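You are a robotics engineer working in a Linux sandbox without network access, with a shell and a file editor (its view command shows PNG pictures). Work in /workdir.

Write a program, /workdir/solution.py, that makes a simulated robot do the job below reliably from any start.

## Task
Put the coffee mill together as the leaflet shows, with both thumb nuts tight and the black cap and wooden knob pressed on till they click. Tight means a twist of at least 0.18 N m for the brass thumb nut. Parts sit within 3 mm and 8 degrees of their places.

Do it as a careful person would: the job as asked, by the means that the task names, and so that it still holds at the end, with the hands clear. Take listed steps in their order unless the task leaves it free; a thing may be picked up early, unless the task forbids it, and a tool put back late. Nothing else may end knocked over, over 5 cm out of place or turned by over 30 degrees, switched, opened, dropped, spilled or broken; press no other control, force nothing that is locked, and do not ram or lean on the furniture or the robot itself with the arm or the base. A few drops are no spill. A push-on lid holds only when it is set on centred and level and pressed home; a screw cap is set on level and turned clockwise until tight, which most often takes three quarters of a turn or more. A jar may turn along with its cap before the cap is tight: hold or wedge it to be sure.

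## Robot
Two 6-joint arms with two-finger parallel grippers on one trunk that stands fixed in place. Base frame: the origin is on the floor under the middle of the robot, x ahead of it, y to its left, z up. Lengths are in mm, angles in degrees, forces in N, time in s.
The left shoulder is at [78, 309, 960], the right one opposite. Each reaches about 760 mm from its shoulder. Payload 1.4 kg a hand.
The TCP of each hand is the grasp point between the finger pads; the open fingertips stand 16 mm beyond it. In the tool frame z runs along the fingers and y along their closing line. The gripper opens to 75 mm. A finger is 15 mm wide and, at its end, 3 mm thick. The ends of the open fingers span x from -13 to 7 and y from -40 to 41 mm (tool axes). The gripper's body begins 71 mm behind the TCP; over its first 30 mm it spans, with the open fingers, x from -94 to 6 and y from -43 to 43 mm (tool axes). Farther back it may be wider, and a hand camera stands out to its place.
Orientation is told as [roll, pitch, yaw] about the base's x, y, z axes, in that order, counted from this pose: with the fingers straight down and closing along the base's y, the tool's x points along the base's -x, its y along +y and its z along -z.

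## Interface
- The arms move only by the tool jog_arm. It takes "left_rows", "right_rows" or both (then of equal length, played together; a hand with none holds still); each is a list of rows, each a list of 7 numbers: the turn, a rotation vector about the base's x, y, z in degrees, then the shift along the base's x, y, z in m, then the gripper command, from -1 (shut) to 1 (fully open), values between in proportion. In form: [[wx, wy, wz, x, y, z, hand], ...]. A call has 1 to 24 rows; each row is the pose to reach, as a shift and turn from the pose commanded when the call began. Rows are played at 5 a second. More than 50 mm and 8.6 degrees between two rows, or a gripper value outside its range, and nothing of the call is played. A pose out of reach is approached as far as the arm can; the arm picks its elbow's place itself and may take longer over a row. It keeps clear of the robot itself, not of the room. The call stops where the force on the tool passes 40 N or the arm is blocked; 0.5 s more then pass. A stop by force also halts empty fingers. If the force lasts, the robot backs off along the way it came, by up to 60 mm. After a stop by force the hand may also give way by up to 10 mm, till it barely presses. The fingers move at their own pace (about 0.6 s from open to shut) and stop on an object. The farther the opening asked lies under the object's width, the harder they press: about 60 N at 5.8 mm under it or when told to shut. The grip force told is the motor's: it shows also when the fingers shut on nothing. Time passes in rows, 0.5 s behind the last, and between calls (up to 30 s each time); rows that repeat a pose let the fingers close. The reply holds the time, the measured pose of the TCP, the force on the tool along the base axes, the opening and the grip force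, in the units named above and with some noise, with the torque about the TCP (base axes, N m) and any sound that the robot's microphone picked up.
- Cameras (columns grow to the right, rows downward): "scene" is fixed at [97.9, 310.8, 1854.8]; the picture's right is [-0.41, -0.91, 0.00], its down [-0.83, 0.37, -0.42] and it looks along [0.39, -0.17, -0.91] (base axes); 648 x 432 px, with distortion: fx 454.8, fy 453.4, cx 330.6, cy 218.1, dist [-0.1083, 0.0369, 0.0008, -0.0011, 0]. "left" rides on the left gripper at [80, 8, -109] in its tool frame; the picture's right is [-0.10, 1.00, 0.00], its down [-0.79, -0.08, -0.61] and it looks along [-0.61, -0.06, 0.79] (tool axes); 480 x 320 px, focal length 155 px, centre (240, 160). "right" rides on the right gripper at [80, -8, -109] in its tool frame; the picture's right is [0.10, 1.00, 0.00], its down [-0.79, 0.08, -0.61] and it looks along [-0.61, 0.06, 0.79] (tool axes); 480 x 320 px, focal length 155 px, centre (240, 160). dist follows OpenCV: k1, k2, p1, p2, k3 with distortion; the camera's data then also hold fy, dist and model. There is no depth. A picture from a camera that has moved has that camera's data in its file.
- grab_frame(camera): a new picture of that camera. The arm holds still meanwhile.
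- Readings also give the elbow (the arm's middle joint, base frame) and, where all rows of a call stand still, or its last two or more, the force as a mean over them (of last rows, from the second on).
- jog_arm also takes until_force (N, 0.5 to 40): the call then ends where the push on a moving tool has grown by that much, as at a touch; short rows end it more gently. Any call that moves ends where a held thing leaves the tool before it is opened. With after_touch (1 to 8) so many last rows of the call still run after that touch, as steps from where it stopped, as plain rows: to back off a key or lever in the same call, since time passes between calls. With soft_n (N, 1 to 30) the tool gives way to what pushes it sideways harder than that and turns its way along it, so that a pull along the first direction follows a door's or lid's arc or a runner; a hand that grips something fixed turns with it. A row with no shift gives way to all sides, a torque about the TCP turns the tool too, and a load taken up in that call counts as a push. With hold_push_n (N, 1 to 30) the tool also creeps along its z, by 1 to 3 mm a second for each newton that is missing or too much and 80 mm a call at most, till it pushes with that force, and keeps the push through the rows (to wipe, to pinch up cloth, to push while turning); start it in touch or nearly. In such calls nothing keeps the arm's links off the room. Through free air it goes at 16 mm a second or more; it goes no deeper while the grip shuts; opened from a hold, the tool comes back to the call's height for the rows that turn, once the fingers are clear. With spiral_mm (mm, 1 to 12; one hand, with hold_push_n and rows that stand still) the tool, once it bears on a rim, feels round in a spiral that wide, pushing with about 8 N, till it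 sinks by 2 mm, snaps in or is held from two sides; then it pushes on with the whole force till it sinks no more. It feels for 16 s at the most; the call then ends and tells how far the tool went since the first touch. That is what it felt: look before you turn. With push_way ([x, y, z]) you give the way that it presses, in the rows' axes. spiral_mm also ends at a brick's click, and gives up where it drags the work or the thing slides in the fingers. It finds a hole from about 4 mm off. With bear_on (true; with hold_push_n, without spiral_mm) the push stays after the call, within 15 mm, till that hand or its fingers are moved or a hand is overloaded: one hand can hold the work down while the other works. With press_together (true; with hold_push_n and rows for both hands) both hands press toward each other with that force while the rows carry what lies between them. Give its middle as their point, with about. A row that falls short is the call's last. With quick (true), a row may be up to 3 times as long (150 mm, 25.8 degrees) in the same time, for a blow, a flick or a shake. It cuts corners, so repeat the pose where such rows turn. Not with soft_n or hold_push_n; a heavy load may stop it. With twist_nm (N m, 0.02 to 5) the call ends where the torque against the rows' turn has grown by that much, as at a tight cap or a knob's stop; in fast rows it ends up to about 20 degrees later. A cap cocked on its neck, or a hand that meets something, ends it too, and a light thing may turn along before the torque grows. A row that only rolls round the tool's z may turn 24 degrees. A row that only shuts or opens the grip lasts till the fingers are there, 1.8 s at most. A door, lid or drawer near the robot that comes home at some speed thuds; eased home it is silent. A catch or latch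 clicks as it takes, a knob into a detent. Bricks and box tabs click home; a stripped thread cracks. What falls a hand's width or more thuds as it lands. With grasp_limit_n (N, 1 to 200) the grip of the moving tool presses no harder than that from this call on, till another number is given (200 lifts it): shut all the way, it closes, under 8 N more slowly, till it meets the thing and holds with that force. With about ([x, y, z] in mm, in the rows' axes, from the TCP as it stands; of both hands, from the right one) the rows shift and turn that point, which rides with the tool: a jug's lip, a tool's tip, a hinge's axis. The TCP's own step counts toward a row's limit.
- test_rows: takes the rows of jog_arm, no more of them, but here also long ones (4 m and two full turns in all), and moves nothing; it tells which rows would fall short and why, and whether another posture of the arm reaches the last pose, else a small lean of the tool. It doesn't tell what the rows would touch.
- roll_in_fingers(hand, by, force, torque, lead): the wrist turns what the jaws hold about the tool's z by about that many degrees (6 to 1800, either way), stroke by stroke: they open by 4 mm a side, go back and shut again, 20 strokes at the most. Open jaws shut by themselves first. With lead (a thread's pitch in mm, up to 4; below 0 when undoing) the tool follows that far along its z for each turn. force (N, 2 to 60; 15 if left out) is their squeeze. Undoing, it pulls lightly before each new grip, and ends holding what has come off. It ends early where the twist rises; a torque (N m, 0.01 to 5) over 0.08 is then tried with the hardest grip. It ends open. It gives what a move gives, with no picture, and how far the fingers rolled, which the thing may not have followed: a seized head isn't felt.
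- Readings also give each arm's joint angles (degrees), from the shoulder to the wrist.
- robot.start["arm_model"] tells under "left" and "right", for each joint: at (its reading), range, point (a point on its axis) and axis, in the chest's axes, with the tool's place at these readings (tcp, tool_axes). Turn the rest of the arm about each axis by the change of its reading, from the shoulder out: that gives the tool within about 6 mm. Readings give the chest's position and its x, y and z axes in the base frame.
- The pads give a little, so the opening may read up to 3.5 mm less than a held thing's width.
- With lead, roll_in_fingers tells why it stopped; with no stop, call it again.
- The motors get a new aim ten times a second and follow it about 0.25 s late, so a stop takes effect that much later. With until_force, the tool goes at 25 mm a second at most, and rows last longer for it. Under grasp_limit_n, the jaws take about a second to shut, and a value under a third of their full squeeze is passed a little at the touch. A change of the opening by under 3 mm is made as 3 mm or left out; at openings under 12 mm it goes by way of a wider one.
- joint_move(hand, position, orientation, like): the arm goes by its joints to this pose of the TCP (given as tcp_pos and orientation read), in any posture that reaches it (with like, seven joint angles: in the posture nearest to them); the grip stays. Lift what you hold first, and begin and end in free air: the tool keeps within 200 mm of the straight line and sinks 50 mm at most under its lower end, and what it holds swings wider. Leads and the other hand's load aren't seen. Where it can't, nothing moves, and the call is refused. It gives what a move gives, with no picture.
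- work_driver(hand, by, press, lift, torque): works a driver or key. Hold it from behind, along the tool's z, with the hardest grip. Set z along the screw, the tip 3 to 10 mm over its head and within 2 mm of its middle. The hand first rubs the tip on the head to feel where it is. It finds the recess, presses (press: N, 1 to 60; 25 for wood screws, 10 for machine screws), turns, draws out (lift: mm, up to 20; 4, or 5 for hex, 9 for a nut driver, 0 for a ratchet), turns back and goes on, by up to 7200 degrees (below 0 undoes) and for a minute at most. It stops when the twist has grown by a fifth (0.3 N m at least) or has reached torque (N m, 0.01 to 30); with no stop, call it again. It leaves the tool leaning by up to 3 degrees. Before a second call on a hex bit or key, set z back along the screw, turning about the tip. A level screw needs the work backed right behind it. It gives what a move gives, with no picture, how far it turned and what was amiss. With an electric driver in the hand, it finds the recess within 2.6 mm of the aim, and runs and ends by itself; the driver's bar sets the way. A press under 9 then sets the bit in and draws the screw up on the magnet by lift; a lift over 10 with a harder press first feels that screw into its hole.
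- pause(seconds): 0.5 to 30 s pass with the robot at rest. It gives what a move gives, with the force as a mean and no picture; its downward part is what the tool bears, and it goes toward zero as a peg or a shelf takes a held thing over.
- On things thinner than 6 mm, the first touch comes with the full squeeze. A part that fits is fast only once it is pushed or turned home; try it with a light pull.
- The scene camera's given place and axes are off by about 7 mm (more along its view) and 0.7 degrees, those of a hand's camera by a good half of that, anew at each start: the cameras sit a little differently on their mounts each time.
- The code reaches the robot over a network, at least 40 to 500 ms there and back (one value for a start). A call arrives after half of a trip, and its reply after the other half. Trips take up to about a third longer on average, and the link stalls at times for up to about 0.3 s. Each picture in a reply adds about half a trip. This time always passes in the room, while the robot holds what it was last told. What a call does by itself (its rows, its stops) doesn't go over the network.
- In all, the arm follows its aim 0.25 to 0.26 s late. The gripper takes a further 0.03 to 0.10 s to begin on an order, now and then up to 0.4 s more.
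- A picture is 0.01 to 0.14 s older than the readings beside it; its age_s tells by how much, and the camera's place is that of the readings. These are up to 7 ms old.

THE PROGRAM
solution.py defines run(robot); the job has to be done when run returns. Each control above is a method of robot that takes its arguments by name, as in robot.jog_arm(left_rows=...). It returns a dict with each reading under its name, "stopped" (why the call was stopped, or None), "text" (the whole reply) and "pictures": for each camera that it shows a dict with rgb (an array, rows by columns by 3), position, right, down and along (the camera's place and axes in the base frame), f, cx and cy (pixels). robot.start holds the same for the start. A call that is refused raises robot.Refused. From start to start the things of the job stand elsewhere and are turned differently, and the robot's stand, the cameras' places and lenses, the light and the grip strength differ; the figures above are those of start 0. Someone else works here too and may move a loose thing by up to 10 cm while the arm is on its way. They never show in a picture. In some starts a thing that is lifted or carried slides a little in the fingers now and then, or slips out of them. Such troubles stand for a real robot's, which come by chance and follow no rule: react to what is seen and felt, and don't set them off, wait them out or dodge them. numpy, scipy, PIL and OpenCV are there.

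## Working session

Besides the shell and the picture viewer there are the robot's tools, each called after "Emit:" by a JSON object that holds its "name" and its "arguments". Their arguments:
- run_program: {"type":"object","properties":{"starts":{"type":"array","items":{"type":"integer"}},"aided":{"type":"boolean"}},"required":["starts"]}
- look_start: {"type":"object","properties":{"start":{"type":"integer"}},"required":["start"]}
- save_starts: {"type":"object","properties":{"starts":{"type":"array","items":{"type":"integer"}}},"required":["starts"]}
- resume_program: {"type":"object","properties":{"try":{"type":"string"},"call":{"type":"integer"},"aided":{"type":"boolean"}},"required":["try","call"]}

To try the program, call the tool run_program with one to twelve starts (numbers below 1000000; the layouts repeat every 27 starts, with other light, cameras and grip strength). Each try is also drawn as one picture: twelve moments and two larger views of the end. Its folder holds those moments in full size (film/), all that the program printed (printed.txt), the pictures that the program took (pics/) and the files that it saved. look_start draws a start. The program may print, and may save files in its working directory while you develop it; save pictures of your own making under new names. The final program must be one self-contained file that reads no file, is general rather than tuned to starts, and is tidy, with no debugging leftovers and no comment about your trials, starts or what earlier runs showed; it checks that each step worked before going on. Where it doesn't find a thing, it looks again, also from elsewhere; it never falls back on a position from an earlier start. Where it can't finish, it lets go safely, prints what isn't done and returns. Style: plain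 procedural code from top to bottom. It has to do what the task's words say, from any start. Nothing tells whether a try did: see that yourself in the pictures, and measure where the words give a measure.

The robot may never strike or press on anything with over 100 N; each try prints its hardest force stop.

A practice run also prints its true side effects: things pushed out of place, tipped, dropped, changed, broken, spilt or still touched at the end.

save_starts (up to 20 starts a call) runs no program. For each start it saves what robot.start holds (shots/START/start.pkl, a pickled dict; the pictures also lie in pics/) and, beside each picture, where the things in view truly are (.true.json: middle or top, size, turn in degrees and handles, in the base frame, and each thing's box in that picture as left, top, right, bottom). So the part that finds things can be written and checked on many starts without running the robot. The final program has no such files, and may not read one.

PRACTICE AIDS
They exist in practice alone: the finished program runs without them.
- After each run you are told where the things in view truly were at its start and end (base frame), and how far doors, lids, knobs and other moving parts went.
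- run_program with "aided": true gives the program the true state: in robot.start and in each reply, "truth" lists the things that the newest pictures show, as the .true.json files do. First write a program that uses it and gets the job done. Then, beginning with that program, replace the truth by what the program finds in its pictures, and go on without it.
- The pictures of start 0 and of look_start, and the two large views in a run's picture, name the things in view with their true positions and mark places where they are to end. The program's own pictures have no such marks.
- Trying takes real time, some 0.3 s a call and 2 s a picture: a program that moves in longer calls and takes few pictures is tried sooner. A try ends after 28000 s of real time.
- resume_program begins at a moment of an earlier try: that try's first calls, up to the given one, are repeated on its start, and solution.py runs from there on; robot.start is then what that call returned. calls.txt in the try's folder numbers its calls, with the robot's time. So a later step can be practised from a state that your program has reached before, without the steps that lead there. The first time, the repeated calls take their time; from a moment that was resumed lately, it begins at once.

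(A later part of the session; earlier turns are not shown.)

```bash
cd /workdir && cat src/d_vision.py src/e_survey.py
```

```text
# ---------------------------------------------------------------- pictures

# Corners of one finger in the tool frame: its outer edge, the far edge of its pad, and its root.
FINGER_OUTER = np.array([(7.5, 1.9, 14.4), (7.4, 7.2, -13.4), (8.2, 21.9, -50.4)])
FINGER_INNER = np.array([(-2, 0, 15.1), (-15.6, 0, 0.3), (-40.4, 0, -38.4)])
FINGER_ROOT = np.array([(7.5, 0, -65), (8.5, 26, -65), (-88, 0, -65), (-88, 16, -65)])
TONES = np.array([[0.3, 0.6, 0.1], [1.2, -1.2, 0], [0.4, 0.4, -0.8]], np.float32).T
EDGE_STEP = 0.08
SIZE_DOUBT = 0.7  # Rounded, mirroring edges make a part's size in a picture a poor guide to its distance.


def project(view, points):
    local = (points - view.T[:3, 3]) @ view.T[:3, :3]
    return view.f * local[..., :2] / np.maximum(local[..., 2:], 1e-3) + view.centre


def sample(image, pixels):
    flat = np.clip(pixels, -9, 9999).reshape(-1, 2).astype(np.float32)
    padded = np.vstack([flat, np.zeros((1000 - len(flat) % 1000, 2), np.float32)])
    values = cv2.remap(image, padded.reshape(-1, 1000, 2), None, cv2.INTER_LINEAR, borderMode=cv2.BORDER_REPLICATE)
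    return values.reshape(len(padded), -1)[:len(flat)].reshape(pixels.shape[:-1] + image.shape[2:])


def camera_mount(hand, cal):
    """The camera's pose in the tool frame; calibration turns it about the fingertips."""
    return pose(turn(cal[15:18])) @ world.arm[hand].mount


def mask_hands(view):
    """Mark the pixels that show either hand, and the picture's border."""
    mask = np.zeros(view.tone.shape[:2], np.uint8)
    for hand, arm in world.arm.items():
        own = hand == view.hand
        T = view.T @ inverse(camera_mount(hand, arm.cal)) if own else tool(hand)
        tip = np.vstack([FINGER_OUTER[:2], FINGER_INNER[:2], (7.5, 0, 15.5), (7.5, 0, -13.4)])
        shaft = np.vstack([FINGER_OUTER[1:], FINGER_INNER[1:], FINGER_ROOT[:2], tip[-1]])
        root = np.vstack([FINGER_OUTER[2], FINGER_INNER[2], FINGER_ROOT])
        hulls = [(h + [0, arm.width / 2, 0]) * [1, side, 1] for h in (tip, shaft, root) for side in (1, -1)]
        hulls += [grid((-94, 8), (-45, 45), (-63, -100)), grid((-74, -14), (-30, 30), (-100, -150))]
        for hull in hulls:
            corners = apply(T, hull)
            if ((corners - view.T[:3, 3]) @ view.T[:3, 2]).min() > 5:
                rim = cv2.convexHull(project(view, corners).round().astype(np.int32))
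                cv2.fillConvexPoly(mask, rim, 1)
                cv2.polylines(mask, [rim], True, 1, 4 if own else 7)
    mask[:2] = mask[-2:] = mask[:, :2] = mask[:, -2:] = 1
    view.mask = mask.astype(np.float32)


def place_camera(view):
    cal = world.arm[view.hand].cal
    view.T = view.expected = true_pose(view.hand, cal, view.q, view.slack) @ camera_mount(view.hand, cal)


def camera_pose(picture):
    R = np.c_[picture["right"], picture["down"], picture["along"]]
    return pose(Rotation.from_matrix(R).as_matrix(), picture["position"])


def look(hand):
    """A hand camera's picture as log brightness, redness and yellowness, with its gradients."""
    arm, picture = world.arm[hand], world.robot.grab_frame(camera=hand)["pictures"][hand]
    light = cv2.GaussianBlur(picture["rgb"].astype(np.float32), (0, 0), 0.5) + 25
    tone = np.log(light) @ TONES
    gx, gy = (cv2.Sobel(tone, cv2.CV_32F, dx, 1 - dx) / 5 for dx in (1, 0))
    view = Record(hand=hand, f=picture["f"], centre=np.array([picture["cx"], picture["cy"]]) - 0.5,
                  light=light, tone=tone, slopes=np.dstack([(gx * gx).sum(2), (gx * gy).sum(2), (gy * gy).sum(2)]),
                  q=joints(hand, camera_pose(picture) @ inverse(arm.told_mount)), slack=arm.slack.copy(),
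                  doubt=0.6, body=None)
    place_camera(view)
    mask_hands(view)
    return view


# ---------------------------------------------------------------- fitting outlines to pictures

def in_picture(view, edges):
    """Edge samples in base axes with their pixels, their normals there and their weights."""
    points = edges[:, :3]
    pixels = project(view, points)
    along = project(view, points + edges[:, 3:]) - pixels
    return Record(points=points, pixels=pixels, normals=unit(along)[:, ::-1] * [1, -1],
                  weights=np.minimum(np.linalg.norm(along, axis=1) / 3, 1))


def visible_edges(view, item, among=None, masked=True):
    """The item's edge samples that neither it, the other things nor the hands hide."""
    eye = view.T[:3, 3]
    edges = outline(item.shape, apply(inverse(item.T), eye))
    edges = np.c_[apply(item.T, edges[:, :3]), edges[:, 3:] @ item.T[:3, :3].T]
    edges = edges[(edges[:, :3] - eye) @ view.T[:3, 2] > 15]
    if masked:
        edges = edges[sample(view.mask, project(view, edges[:, :3])) == 0]
    others = [t for t in (world.things.values() if among is None else among) if t.name != item.name]
    for other in [item] + others:
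        edges = edges[~hidden_by(other, edges[:, :3], eye)]
    return in_picture(view, edges)


def match(view, pixels, normals, reach):
    """Offset along each normal to the likeliest edge within reach, and how clear that edge is."""
    s = np.arange(-reach - 1.5, reach + 1.6, 0.5)
    across, along = pixels[:, None] + s[:, None] * normals[:, None], (normals[:, ::-1] * [1, -1])[:, None]
    profile = sum(sample(view.light, across + k * along) for k in (-1, 0, 1))
    slope = np.linalg.norm((profile[:, 3:] - profile[:, :-3]) @ TONES, axis=2)
    contrast = ((np.log(profile[:, 4:-1] / profile[:, 1:-4]) @ TONES) ** 2).sum(2)
    before, peak, after = slope[:, :-2], slope[:, 1:-1], slope[:, 2:]
    offset = s[1:-4] + 0.75 + np.clip(0.25 * (before - after) / np.minimum(before - 2 * peak + after, -1e-6), -1, 1)
    clear = np.where((peak >= before) & (peak > after), contrast / (contrast + EDGE_STEP ** 2), 0)
    best = np.arange(len(pixels)), np.argmax(clear / (1 + (2 * offset / reach) ** 2), 1)
    return offset[best], clear[best]


def edge_terms(view, edges, points, pivot, reach):
    """Normal equations for a nudge of the points about pivot, and the weight of matched edges."""
    offset, clear = match(view, project(view, points), edges.normals, reach)
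    local = (points - view.T[:3, 3]) @ view.T[:3, :3]
    depth = -(edges.normals * local[:, :2]).sum(1) / local[:, 2]
    G = (np.c_[edges.normals, depth] * view.f / local[:, 2:]) @ view.T[:3, :3].T
    J = np.c_[np.radians(np.cross(points - pivot, G)), G]
    weights = edges.weights * clear / (1 + (4 * offset / reach) ** 2)
    weighted = J.T * weights / (reach / 3) ** 2
    return weighted @ J, weighted @ offset, weights.sum()


def firmness(turn_spread, shift_spread):
    return np.diag(np.r_[np.ones(3) / turn_spread, np.ones(3) / shift_spread] ** 2)


def lever(origin, T):
    """The matrix that turns a nudge of origin into the nudge of T that goes with it."""
    matrix = np.eye(6)
    matrix[3:, :3] = np.radians(np.cross(np.eye(3), T[:3, 3] - origin[:3, 3])).T
    return matrix


def fit(views, item, prior, reaches=(4, 3, 3, 2, 2, 2), expected=None, among=None):
    """Move the item till its edges lie on the pictures'; prior is its firmness at the expected pose.

    Sets item.score, the share of its edges that were found, and item.seen, their number.
    """
    expected = item.T if expected is None else expected
    doubts, offsets = np.zeros((len(views), 6, 6)), np.zeros((len(views), 6, 1))
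    if item.kind not in ("body", "table", "leaflet"):  # Each view may show a part a little off its place.
        for doubt, view in zip(doubts, views):
            ray = (item.T[:3, 3] - view.T[:3, 3]) * SIZE_DOUBT / np.ptp(item.shape.edges[:, 1])
            doubt[3:, 3:] = np.outer(ray, ray) + view.doubt ** 2 * np.eye(3)
    for k, reach in enumerate(reaches):
        if k % 3 == 0:
            start, seen = item.T, [visible_edges(view, item, among) for view in views]
        H, b, found = map(np.array, zip(*[
            edge_terms(view, edges, apply(item.T @ inverse(start), edges.points) + offset, item.T[:3, 3], reach)
            for view, edges, offset in zip(views, seen, offsets[:, 3:, 0])]))
        trust = inverse(np.eye(6) + H @ doubts)
        H, b = trust @ H, trust @ (b[..., None] + H @ offsets)
        step = np.linalg.solve(H.sum(0) + prior, b.sum(0)[:, 0] - prior @ difference(item.T, expected))
        item.T, offsets = nudged(item.T, step), doubts @ (b - H @ step[:, None])
    item.seen, item.firm = sum(edges.weights.sum() for edges in seen), H.sum(0)
    item.score = found.sum() / (item.seen + 3)
    return item.score


def edge_response(view, pixels, normals):
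    xx, xy, yy = np.moveaxis(sample(view.slopes, pixels), -1, 0)
    across = xx * normals[:, 0] ** 2 + 2 * xy * normals[:, 0] * normals[:, 1] + yy * normals[:, 1] ** 2
    return np.maximum(3 * across - 2 * (xx + yy), 0) / (xx + yy + EDGE_STEP ** 2)


def sweep(views, item, shifts):
    """How well the item's edges meet the pictures' for each of many shifts."""
    found, total = np.zeros(len(shifts)), np.full(len(shifts), 5.0)
    for view in views:
        edges = visible_edges(view, item, among=(), masked=False)
        few = slice(None, None, len(edges.points) // 150 + 1)
        pixels = project(view, edges.points[few] + shifts[:, None])
        weights = (1 - sample(view.mask, pixels)) * edges.weights[few] * few.step
        found += (edge_response(view, pixels, edges.normals[few]) * weights).sum(1)
        total += 0.75 * weights.sum(1) + 0.25 * edges.weights.sum()
    return found / total


def search(views, item, prior, span, step, tries=3):
    """Fit the item from the best few places within span (x, y, z) of where it is expected."""
    expected = item.T
    shifts = grid(*[step * np.arange(-int(s / step), int(s / step) + 1) for s in span])
    scores, results = sweep(views, item, shifts), []
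    for k in range(tries + 1):
        best = shifts[np.argmax(scores)] * (k < tries)
        scores[np.linalg.norm(shifts - best, axis=1) < 2.5 * step] = -1
        item.T = shift(best) @ expected
        fit(views, item, prior, expected=expected)
        results.append(dict(vars(item)))
    vars(item).update(max(results, key=lambda r: r["score"]))
    return item.score


def anchor(view):
    """Correct a view's camera pose by the edges of the mill as far as it stands."""
    seen = [vars(visible_edges(view, item)) for item in world.things.values() if item.state == "fitted"]
    edges = Record(**{key: np.concatenate([e[key] for e in seen]) for key in seen[0]})
    shifts = grid(*[np.arange(-6, 6.1)] * 2) @ view.T[:3, :2].T
    scores = edge_response(view, project(view, edges.points - shifts[:, None]), edges.normals) @ edges.weights
    view.T, prior = shift(shifts[np.argmax(scores - 0.2 * (shifts ** 2).sum(1))]) @ view.T, firmness(0.4, 2)
    for reach in (5, 4, 4, 3, 3, 2, 2, 2):
        H, b, found = edge_terms(view, edges, edges.points, view.T[:3, 3], reach)
        view.T = nudged(view.T, -np.linalg.solve(H + prior, b + prior @ difference(view.T, view.expected)))
    view.score, view.doubt = found / (edges.weights.sum() + 3), 0.15
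    return view


# ---------------------------------------------------------------- calibration

def calibrate_mount(hand, views, widths):
    """Find where the camera sits on the hand from the outline of the fingers."""
    arm, seen = world.arm[hand], []
    for view, width in zip(views, widths):
        lines = [(c + [0, width / 2, 0]) * [1, s, 1] for c in (FINGER_OUTER, FINGER_INNER) for s in (1, -1)]
        camera = Record(**{**vars(view), "T": arm.told_mount})
        seen.append((camera, in_picture(camera, np.vstack([line(a, b) for c in lines for a, b in zip(c, c[1:])]))))
    shifts = grid(*[np.arange(-12, 12.1, 1.5)] * 3)
    offset = shifts[np.argmax(sum(edge_response(v, project(v, e.points + shifts[:, None]), e.normals) @ e.weights
                                  for v, e in seen))]
    for reach in (3, 3, 2, 2, 2, 2):
        H, b, _ = map(sum, zip(*[edge_terms(v, e, e.points + offset, 0, reach) for v, e in seen]))
        offset = offset + np.linalg.solve(H[3:, 3:] + np.eye(3), b[3:])
    arm.mount = shift(-offset) @ arm.told_mount


def sight_body(view, guess, tries):
    """Find the body near a guess in a view whose camera pose is still unsure; sets view.body."""
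    middle = apply(guess, SHAPES["body"].middle)
    ray = middle - view.T[:3, 3]
    side = unit(np.cross(ray, UP))
    shifts = grid(*[np.arange(-8, 9)] * 2) @ [side, unit(np.cross(ray, side))] * np.linalg.norm(ray) / 120
    guesses = []
    for spread in np.linspace(0, 1.3, tries):
        change = pose(turn(chance.normal(0, [2, 2, 5]) * spread), middle + ray * chance.normal(0, 0.07) * spread)
        seen = thing("body", "body", change @ shift(-middle) @ guess)
        scores = sweep([view], seen, shifts)
        seen.T, seen.score = shift(shifts[np.argmax(scores)]) @ seen.T, scores.max()
        guesses.append(seen)
    seen = max(sorted(guesses, key=lambda g: -g.score)[:2 + tries // 10],
               key=lambda g: fit([view], g, firmness(5, 40), (4, 4, 3, 3, 3, 2, 2, 2, 2)))
    view.body = seen if seen.score > 0.38 and seen.seen > 150 else None


def calibrate_arms(views):
    """Fit both arms' error models and the body's place to the views in which the body was found."""
    n, terms = len(CAL_MEAN), {}
    for view in views:
        if view.body and view.body.score > 0.75 * np.median(
                [v.body.score for v in views if v.body and v.hand == view.hand]):
            swung = lever(view.body.T, view.T)
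            spread = swung @ inverse(view.body.firm + 1e-3 * np.eye(6)) @ swung.T + inverse(firmness(0.12, 0.5))
            terms.setdefault(view.hand, []).append(
                (view.q, view.slack, inverse(view.body.T) @ view.T, np.linalg.cholesky(inverse(spread))))
    terms = {hand: [np.array(column) for column in zip(*rows)] for hand, rows in terms.items()}

    def unpack(x):
        cals = {hand: CAL_MEAN + CAL_SPREAD * x[k * n:(k + 1) * n] for k, hand in enumerate(HANDS)}
        return cals, pose(about(2, x[-1]), [10 * x[-3], 10 * x[-2], TABLE])

    def residuals(x):
        (cals, T), misses = unpack(x), [x[:2 * n]]
        for hand, (q, slack, cameras, scale) in terms.items():
            miss = difference(T @ cameras, true_pose(hand, cals[hand], q, slack) @ camera_mount(hand, cals[hand]))
            misses.append(np.einsum("ni,nij->nj", miss, scale).ravel())
        return np.concatenate(misses)

    start = np.r_[np.zeros(2 * n), np.median([v.body.T[:2, 3] for v in views if v.body], 0) / 10, 0]
    cals, T = unpack(least_squares(residuals, start, loss="soft_l1", f_scale=2, max_nfev=25, ftol=1e-4).x)
    world.things["body"] = thing("body", "body", T, "fitted")
    for hand in HANDS:
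        world.arm[hand].cal = cals[hand]
    for view in views:
        before = view.T
        place_camera(view)
        if view.body:
            view.body.T = view.T @ inverse(before) @ view.body.T


def start_up(robot):
    world.robot, world.things, world.arm = robot, {}, {}
    world.room = {"chest": block(np.eye(4), -200, 175, -470, 470, 780, 900)}
    for hand in HANDS:
        T = read_pose(robot.start, hand)
        mount = inverse(T) @ camera_pose(robot.start["pictures"][hand])
        world.arm[hand] = Record(q=joints(hand, T), slack=np.zeros(6), cal=CAL_MEAN, drag=DRAG_MEAN,
                                 drag_doubt=np.diag(DRAG_SPREAD ** 2), pulse=np.zeros((2, 6)), told_mount=mount,
                                 mount=mount, opening=75.0, load=None)
    take_readings(robot.start)
    for hand in HANDS:
        hold_still(hand)


# ---------------------------------------------------------------- survey

def first_views(hand):
    """Look out from close to the trunk; learn the camera's mount and the table's colour, and find the body."""
    arm, side, views, widths = world.arm[hand], 1 if hand == "left" else -1, [], []
    for azimuth, radius, tilt, arm.opening in ((20, 250, 18, 75), (-8, 250, 24, 30), (-30, 270, 32, 60)):
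        place = SHOULDER[hand] + about(2, azimuth * side) @ [radius, 0, 35]
        travel(hand, pose(pointing(0.7 * azimuth * side, tilt), place))
        views.append(look(hand))
        widths.append(arm.width)
    park(hand)
    calibrate_mount(hand, views, widths)
    for view, arm.width in zip(views, widths):
        place_camera(view)
        mask_hands(view)
    pixels = project(views[1], grid(np.arange(330, 560, 12), np.arange(-300, 400, 12), [TABLE]))
    arm.table_tone = np.median(sample(views[1].tone, pixels[sample(views[1].mask, pixels) == 0]), 0)
    inside = grid(np.linspace(-45, 45, 5), np.linspace(-90, 90, 11), np.linspace(5, 72, 4))
    places = grid(np.arange(300, 850, 8), np.arange(-250, 400, 8), [TABLE])
    for view in views:
        d = view.tone - arm.table_tone
        m = (d[..., 1] > 0.06) & (d[..., 1] < 0.33) & (d[..., 0] < 0.03) & (d[..., 2] < d[..., 1] - 0.08)
        cover = sample(np.where(view.mask > 0, np.float32(0.3), m), project(view, places[:, None] + inside)).mean(1)
        if cover.max() > 0.6:
            sight_body(view, shift(places[np.argmax(cover)]), 50)
    return views


def find_furniture(views):
    body = world.things["body"]
    world.table = thing("table", "table", body.T)
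    search(views, world.table, firmness(np.array([0.01, 0.01, 1]), np.array([30, 30, 0.01])), (40, 60, 0), 4)
    world.drawer_lane = block(body.T, -165, -50, -42, 42, 0, 60)
    world.room["wall"] = block(world.table.T, 145, 300, -900, 900, 0, 700)
    leaflets = [thing("leaflet", "leaflet", body.T @ pose(about(2, yaw) @ about(1, 15), [0, 360, 0]), "fixed")
                for yaw in range(-12, 13, 4)]
    prior = firmness(np.array([0.3, 0.3, 3]), np.array([200, 200, 1]))
    world.things["leaflet"] = max(leaflets, key=lambda item: search(views, item, prior, (130, 180, 0), 5, 1))


def behind_leaflet(points):
    local = apply(inverse(world.things["leaflet"].T), points)
    return (local[:, 0] > 0) & (np.abs(local[:, 1]) < 210)


def high_poses(hand, n=900):
    """Random poses that keep well clear of everything."""
    azimuth, radius, height, tilt, side, roll = chance.uniform(
        (-65, 150, -45, -20, -25, -100), (65, 620, 50, 55, 25, 100), (n, 6)).T
    T = pose(pointing(azimuth, tilt) @ about(0, side) @ about(2, roll),
             SHOULDER[hand] + about(2, azimuth)[:, :, 0] * radius[:, None] + np.outer(height, UP))
    T = T[joint_room(hand, T) > 6]
    return T[clearance(hand, T, world.arm[hand].opening) > 35]


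def sharpness(view, cameras, points):
    """How well each of the camera poses would show each point, from 0 to 1."""
    local = apply(inverse(cameras), points)
    free = sample(view.mask, project(Record(**{**vars(view), "T": np.eye(4)}), local)) == 0
    for k, camera in enumerate(cameras):
        free[k] &= ~hidden_by(world.things["body"], points, camera[:3, 3])
    return free * np.minimum(1, (220 / np.linalg.norm(local, axis=2)) ** 2)


def more_views(views, count, calibrating=False):
    """Add views of what has been seen least of the table and, for calibrating, of the body from new postures."""
    body = world.things["body"]
    cells = apply(world.table.T, grid(np.arange(-235, 130, 25), np.arange(-575, 590, 25), [10]))
    cells = cells[~behind_leaflet(cells) & (distance_to(body, cells) > 15)]
    weights = np.where(distance_to(body, cells) < 80, 3, 1)
    corners = apply(body.T, grid((-60, 60), (-100, 0, 100), [BODY_TOP + 2]))
    world.room["unknown"] = block(world.table.T, -260, 145, -900, 900, 0, 140)
    for hand in HANDS:
        T, sample_view = high_poses(hand), look(hand)
        cameras = T @ camera_mount(hand, world.arm[hand].cal)
        shown = sharpness(sample_view, cameras, cells)
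        body_shown = np.sqrt(sharpness(sample_view, cameras, corners)).mean(1)
        for _ in range(count):
            cover = sum(sharpness(v, v.T[None], cells)[0] for v in views)
            gain = (np.exp(-cover) - np.exp(-cover - shown)) @ weights
            if calibrating:
                postures = [sample_view.q] + [v.q for v in views if v.hand == hand]
                gain += 3 * body_shown ** 2 * np.linalg.norm(joints(hand, T)[:, None] - postures, axis=2).min(1) ** 0.5
            travel(hand, *T[np.argsort(-gain)])
            views.append(look(hand))
            if calibrating:
                sight_body(views[-1], body.T, 12)
                calibrate_arms(views)
        park(hand)
    del world.room["unknown"]
```

```bash
cd /workdir && cat src/f_find.py src/g_plan.py
```

```text
# ---------------------------------------------------------------- finding the parts

RED, BRASS, BEECH, GREY, PLAIN, UNSEEN = range(6)
COLOURS = {"lid": RED, "hopper": GREY, "drawer": BEECH, "crank": GREY, "dial": BRASS, "ring": GREY,
           "knob": BEECH, "spindle": GREY, "cap": GREY, "left nut": BRASS, "right nut": BRASS, "bush": BRASS}
LAYERS, CELL = (3, 9, 15, 24, 34), 4.0


def colour_labels(view):
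    """The colour of each pixel; grey counts only in front of the table, as wall and leaflet are grey too."""
    _, red, yellow = np.moveaxis(view.tone - world.arm[view.hand].table_tone, -1, 0)
    red = red - 0.6 * yellow
    grey = (yellow < -0.045) & (np.abs(red) < 0.06)
    over_table = np.zeros(grey.shape, np.uint8)
    for value, item in ((1, world.table), (0, world.things["leaflet"])):
        points = apply(item.T, item.shape.edges[:, :3])
        points = points[(points - view.T[:3, 3]) @ view.T[:3, 2] > 10]
        if len(points):
            cv2.fillConvexPoly(over_table, cv2.convexHull(project(view, points).astype(np.int32)), value)
    unseen = (view.mask > 0) | grey & (cv2.erode(over_table, np.ones((9, 9))) == 0)
    return np.select([unseen, grey, red > 0.3, (yellow > 0.14) & (red < 0.03), (red > 0.028) & (red < 0.15)],
                     [UNSEEN, GREY, RED, BRASS, BEECH], PLAIN)


def colour_shares(views, points):
    """For each point and colour, the share of the views that show that colour there."""
    votes = np.zeros((len(points), UNSEEN + 1))
    for view in views:
        eye, labels = view.T[:3, 3], view.labels
        column, row = np.clip(project(view, points).round(), 0, np.array(labels.shape[::-1]) - 1).astype(int).T
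        seen = np.flatnonzero(labels[row, column] != UNSEEN)
        seen = seen[~hidden_by(world.things["body"], points[seen], eye)]
        votes[seen, labels[row[seen], column[seen]]] += (250 / np.linalg.norm(points[seen] - eye, axis=1)) ** 3
    return votes / (votes.sum(1, keepdims=True) + 0.05)


def resting_poses(kind):
    """The ways in which a part can stand or lie on the table."""
    if kind == "knob":
        return pose(about(2, np.arange(0, 180, 15))) @ pose(about(1, 90), [-19.5, 0, 13.9])
    return pose(about(2, np.arange(0, {"drawer": 360, "crank": 360, "hopper": 180}.get(kind, 1), 7.5)))


def best_views(views, item, count):
    return sorted(views, key=lambda view: -visible_edges(view, item).weights.sum())[:count]


def on_table(turn_spread, shift_spread):
    return firmness(np.array([0.01, 0.01, turn_spread]), np.array([shift_spread, shift_spread, 0.3]))


def colour_cover(item, shares):
    """For each cell of the table, how well a colour fills the item there and stays out of its surroundings."""
    reach = int((item.shape.radius + np.linalg.norm(item.shape.middle[:2])) / CELL) + 3
    around = grid(LAYERS, *[CELL * np.arange(-reach, reach + 1)] * 2)[:, [1, 2, 0]]
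    gap = distance_to(item, around).reshape(len(LAYERS), 2 * reach + 1, -1)
    shell = (gap.min(0) > 4) & (gap.min(0) < 12) & (gap < 12)
    pattern = np.float32((gap < 0) / (gap < 0).sum() - shell / shell.sum())
    return sum(cv2.filter2D(s, -1, p, borderType=cv2.BORDER_CONSTANT) for s, p in zip(shares, pattern)).ravel()


def edge_cover(views, item, places):
    """For each cell of the table, how well the item's outline there meets the pictures' edges."""
    cover, tiles = np.zeros(len(places)), (places // 100 + 0.5) * [100, 100, 0]
    for tile in np.unique(tiles, axis=0):
        there, inside = thing(item.name, item.kind, world.table.T @ shift(tile)), (tiles == tile).all(1)
        cover[inside] = sweep(best_views(views, there, 4), there, (places[inside] - tile) @ world.table.T[:3, :3].T)
    return cover


def gap_around(part):
    """Distance from a part to the nearest other thing."""
    points = apply(part.T, part.shape.edges[::4, :3])
    return min(distance_to(item, points).min() for item in world.things.values() if item.name != part.name)


def likeliest(views, name, shares, places):
    """The part where its colour and its outline agree best with the views."""
    kind, options = name.split()[-1], []
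    poses = resting_poses(kind)
    covers = np.array([colour_cover(thing(name, kind, T), shares) for T in poses])
    if kind == "spindle":  # It mirrors its surroundings, so its colour tells little.
        covers = covers / 4 + 1.5 * edge_cover(views, thing(name, kind, poses[0]), places)
    span = 4 + 0.15 * SHAPES[kind].radius
    shifts = grid(*[np.arange(-span, span, 2.5)] * 2, [0])
    while len(options) < 4 and covers.max() > max([0.15] + [2 * p.evidence - 1 for p in options]):
        near = np.linalg.norm(places - places[covers.max(0).argmax()], axis=1) < 35
        guesses = []
        for T, cover in zip(poses, covers[:, near]):
            if cover.max() > 0.8 * covers.max():
                part = thing(name, kind, world.table.T @ shift(places[near][cover.argmax()]) @ T)
                chosen = guesses[0].views if guesses else best_views(views, part, 4)
                scores = sweep(chosen, part, shifts)
                part.T = shift(shifts[scores.argmax()]) @ part.T
                guesses.append(Record(part=part, views=chosen, cover=cover.max(), score=scores.max()))
        guesses = sorted(guesses, key=lambda g: -g.score)[:4]
        for g in guesses:
            fit(g.views, g.part, on_table(8, 8))
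            g.part.evidence = (g.cover / 2 + g.part.score) * (g.part.seen > 25 and gap_around(g.part) > -3)
        options.append(max((g.part for g in guesses), key=lambda p: p.evidence))
        covers[:, near] = 0
    return max(options, key=lambda p: p.evidence, default=None)


def hole_evidence(views, knob):
    """Positive where the views show a dark spot at the end of the knob that is taken to be its hole."""
    evidence = 0.0
    for view in views:
        eye = apply(inverse(knob.T), view.T[:3, 3])
        seen = Record(**vars(knob))
        if unit(eye)[2] < -0.2 and fit([view], seen, firmness(1, 2)) > 0.15:
            hole, face = (apply(seen.T, circle(radius, [0, 0, 0])[:, :3]) for radius in (1.5, 8))
            if not sample(view.mask, project(view, face)).any() and not any(
                    hidden_by(t, face, view.T[:3, 3]).any() for t in world.things.values() if t.kind != "knob"):
                dark, bright = (np.median(sample(view.tone, project(view, p))[:, 0]) for p in (hole, face))
                evidence += (bright - dark - 0.11) * (1000 * eye[2] / (eye @ eye)) ** 2
    return evidence


def choose_knob_end(views, knob):
    turned = Record(**{**vars(knob), "T": knob.T @ pose(about(1, 180), 2 * knob.shape.middle)})
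    if hole_evidence(views, turned) > hole_evidence(views, knob):
        knob.T = turned.T


def find_parts(views):
    """Add to the known things those of the missing parts that the views show."""
    xs, ys = np.arange(-250, 150, CELL), np.arange(-600, 600, CELL)
    places = grid(xs, ys, [0])
    floor = apply(world.table.T, places)
    for view in views:
        view.labels = colour_labels(view)
    shares = np.float32([colour_shares(views, floor + z * UP) for z in LAYERS])
    shares[:, behind_leaflet(floor)] = 0
    known = list(world.things.values())
    for name in [name for name in COLOURS if name not in world.things]:
        while known:
            shares[:, distance_to(known.pop(), floor[:, None] + np.outer(LAYERS, UP)).min(1) < 6] = 0
        part = likeliest(views, name, shares[..., COLOURS[name]].reshape(-1, len(xs), len(ys)), places)
        if part and part.evidence > 0.53 and part.score > 0.25:
            if name == "knob":
                choose_knob_end(views, part)
            world.things[name] = part
            known.append(part)


def look_for_parts(views):
    """Look from more and more places till all parts are found."""
    for _ in range(4):
        if views:
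            find_parts(views)
        missing = [name for name in COLOURS if name not in world.things]
        if not missing:
            return
        more_views(views, 3)
    raise Trouble("not found: " + ", ".join(missing))


def survey():
    for hand in HANDS:
        park(hand)
    views = first_views("left") + first_views("right")
    calibrate_arms(views)
    find_furniture(views)
    more_views(views, 8, calibrating=True)
    look_for_parts(views)


# ---------------------------------------------------------------- choosing grasps

AZIMUTHS, TILTS = np.arange(0, 360, 10), (-30, -15, 0, 10, 20, 28, 35, 42, 48, 55, 65)
OFF_SPOKES = AZIMUTHS[np.abs(wrap(AZIMUTHS, 180)) <= 60]

# For each kind: the width gripped, the pads' place (ahead, to the side, up) and the azimuths of the fingers.
GRIPS = {
    "drawer": [(54.8, (-26, 0, 30), [0]), (54.8, (10, 0, 30), [180]),
               (10.4, (0, 41.4, 42), [90]), (10.4, (0, -41.4, 42), [270])],
    "ring": [(49.8, (0, 0, 18), AZIMUTHS)],
    "spindle": [(11.4, (0, 0, 62), AZIMUTHS), (8.6, (0, 0, 102), AZIMUTHS)],
    "hopper": [(3.2, (0, side, 46), OFF_SPOKES) for side in (38.3, -38.3)],
    "nut": [(29.4, (0, 0, 16), AZIMUTHS)],
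    "bush": [(26.4, (0, 0, 19), AZIMUTHS)],
    "lid": [(29.6, (0, 0, 23), AZIMUTHS)],
    "dial": [(23.8, (0, 0, 21), AZIMUTHS)],
    "crank": [(25.6, (0, 0, 18.5), AZIMUTHS)],
    "cap": [(25.6, (0, 0, 15.5), AZIMUTHS)],
    "knob": [(27.8, (0, 0, 22), AZIMUTHS)],
}
SYMMETRY = {"drawer": 360, "crank": 360, "hopper": 180}


def grasps(kind):
    """Tool poses in the part's frame; grasps of one family are alike but for the part's symmetry."""
    rows = np.array([(width, *pad, azimuth, tilt) for width, pad, azimuths in GRIPS[kind] for azimuth in azimuths
                     for tilt in (range(-120, 121, 10) if kind == "knob" else TILTS)])
    width, pad, azimuth, tilt = rows[:, 0], rows[:, 1:4], rows[:, 4], rows[:, 5]
    family = np.unique(np.c_[pad, azimuth % SYMMETRY.get(kind, 10), tilt], axis=0, return_inverse=True)[1].ravel()
    return Record(T=pose(about(2, azimuth)) @ pose(pointing(0, tilt), pad) @ shift(-PAD), width=width, family=family)


def opening_for(width):
    return min(width + 16, 75)


def ease(hand, paths, opening, ignore=()):
    """How well the arm can pass along each of the paths (n, k, 4, 4): up to 1, and below 0 where it cannot."""
    merit = np.minimum(1, (joint_room(hand, paths).min(1) - 2) / 14)
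    for T in np.moveaxis(paths, 1, 0):
        able = merit > 0
        if able.any():
            gap = clearance(hand, T[able], opening, ignore=ignore, other_arm=False)
            merit[able] = np.minimum(merit[able], (gap - 6) / 8)
    return merit * (1 - np.abs(joints(hand, paths[:, 0])[:, 3:] - [40, 0, 0]).sum(1) / 700)


def grasp_ease(part, options, stations):
    """Ease of each grasp for each hand, with the part at each of the stations (poses) in turn."""
    merit, paths = np.full((2, len(options.T)), -1.0), stations @ options.T[:, None]
    level = np.abs(paths[:, 0, 2, 1]) < 0.1
    for (k, hand), width in product(enumerate(HANDS), set(options.width)):
        chosen = level & (options.width == width)
        if part.kind in ("spindle", "crank"):
            centres, radii = balls(hand, options.T, width)
            away = np.linalg.norm(centres - options.T[:, None, :3, 3], axis=2) > 55
            chosen &= ~(away & (distance_to(thing("", part.kind, np.eye(4)), centres) < radii + 1))[:, :-5].any(1)
        merit[k, chosen] = ease(hand, paths[chosen], opening_for(width), [part.name])
    return merit


def lifting(T):
    return raised(T, np.array([0, 25, 55]))


def free_spots(part, count):
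    """Poses on the table, well away from everything, at which a part can be put down."""
    poses = resting_poses(part.kind) if part.kind != "knob" else pose(about(2, AZIMUTHS)) @ resting_poses("knob")[0]
    places = chance.uniform([-225, -520, 0], [60, 520, 0], (1500, 3))
    spots = world.table.T @ shift(places) @ poses[chance.integers(len(poses), size=len(places))]
    points = apply(spots, part.shape.edges[::8, :3])
    others = [t for t in world.things.values() if t is not part] + list(world.room.values()) + [world.drawer_lane]
    gap = np.min([distance_to(item, points).min(1) for item in others], 0)
    gap = np.minimum(gap, 2 * (apply(inverse(world.table.T), points)[..., 0].min(1) + 245))
    return spots[np.argsort(-np.minimum(gap, 30), kind="stable")[:count]]


def plan(part, stations):
    """The first move of the easiest way to bring a part to the stations, by way of the table if need be.

    Gives the hand, the grasp's width, the tool's pose in the part's frame, the part's next pose
    and whether that is the first station. Without stations any free spot will do.
    """
    options = grasps(part.kind)
    members = options.family == np.arange(options.family.max() + 1)[:, None]

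    def node(poses):
        merit = np.where(members, grasp_ease(part, options, poses)[:, None], -1)
        return Record(T=poses[0], merit=merit.max(2).ravel(), grasp=merit.argmax(2).ravel(), worth=1.0)

    def best_next(here, nodes):
        worth = np.array([np.minimum(np.minimum(here.merit, n.merit) + (here.merit + n.merit) / 1e3, 9) for n in nodes])
        worth = np.where(worth > 0, worth * [[n.worth] for n in nodes], 0)
        k, choice = np.unravel_index(worth.argmax(), worth.shape)
        return worth.max(), nodes[k], choice

    start, goals = node(lifting(part.T)), [] if stations is None else [node(stations)]
    spots = []
    if not goals or best_next(start, goals)[0] < min(start.merit.max(), goals[0].merit.max(), 0.6) / 2:
        spots = [node(lifting(T)) for T in free_spots(part, 40)]
        for spot in spots:
            spot.worth = 0.3 * best_next(spot, goals)[0] if goals else 300 / (300 + np.linalg.norm(spot.T - part.T))
        for spot in spots:
            spot.worth = max(spot.worth, 0.3 * best_next(spot, spots)[0])
    worth, end, choice = best_next(start, goals + spots)
    if worth <= 0:
        raise Trouble(f"the {part.name} cannot be reached")
    grasp = options.T[start.grasp[choice]]
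    return Record(hand=HANDS[choice // len(members)], width=options.width[start.grasp[choice]], grasp=grasp,
                  goal=end.T @ options.T[end.grasp[choice]] @ inverse(grasp), direct=any(end is g for g in goals), worth=worth, a=start.merit.max(), b=goals and goals[0].merit.max())
```

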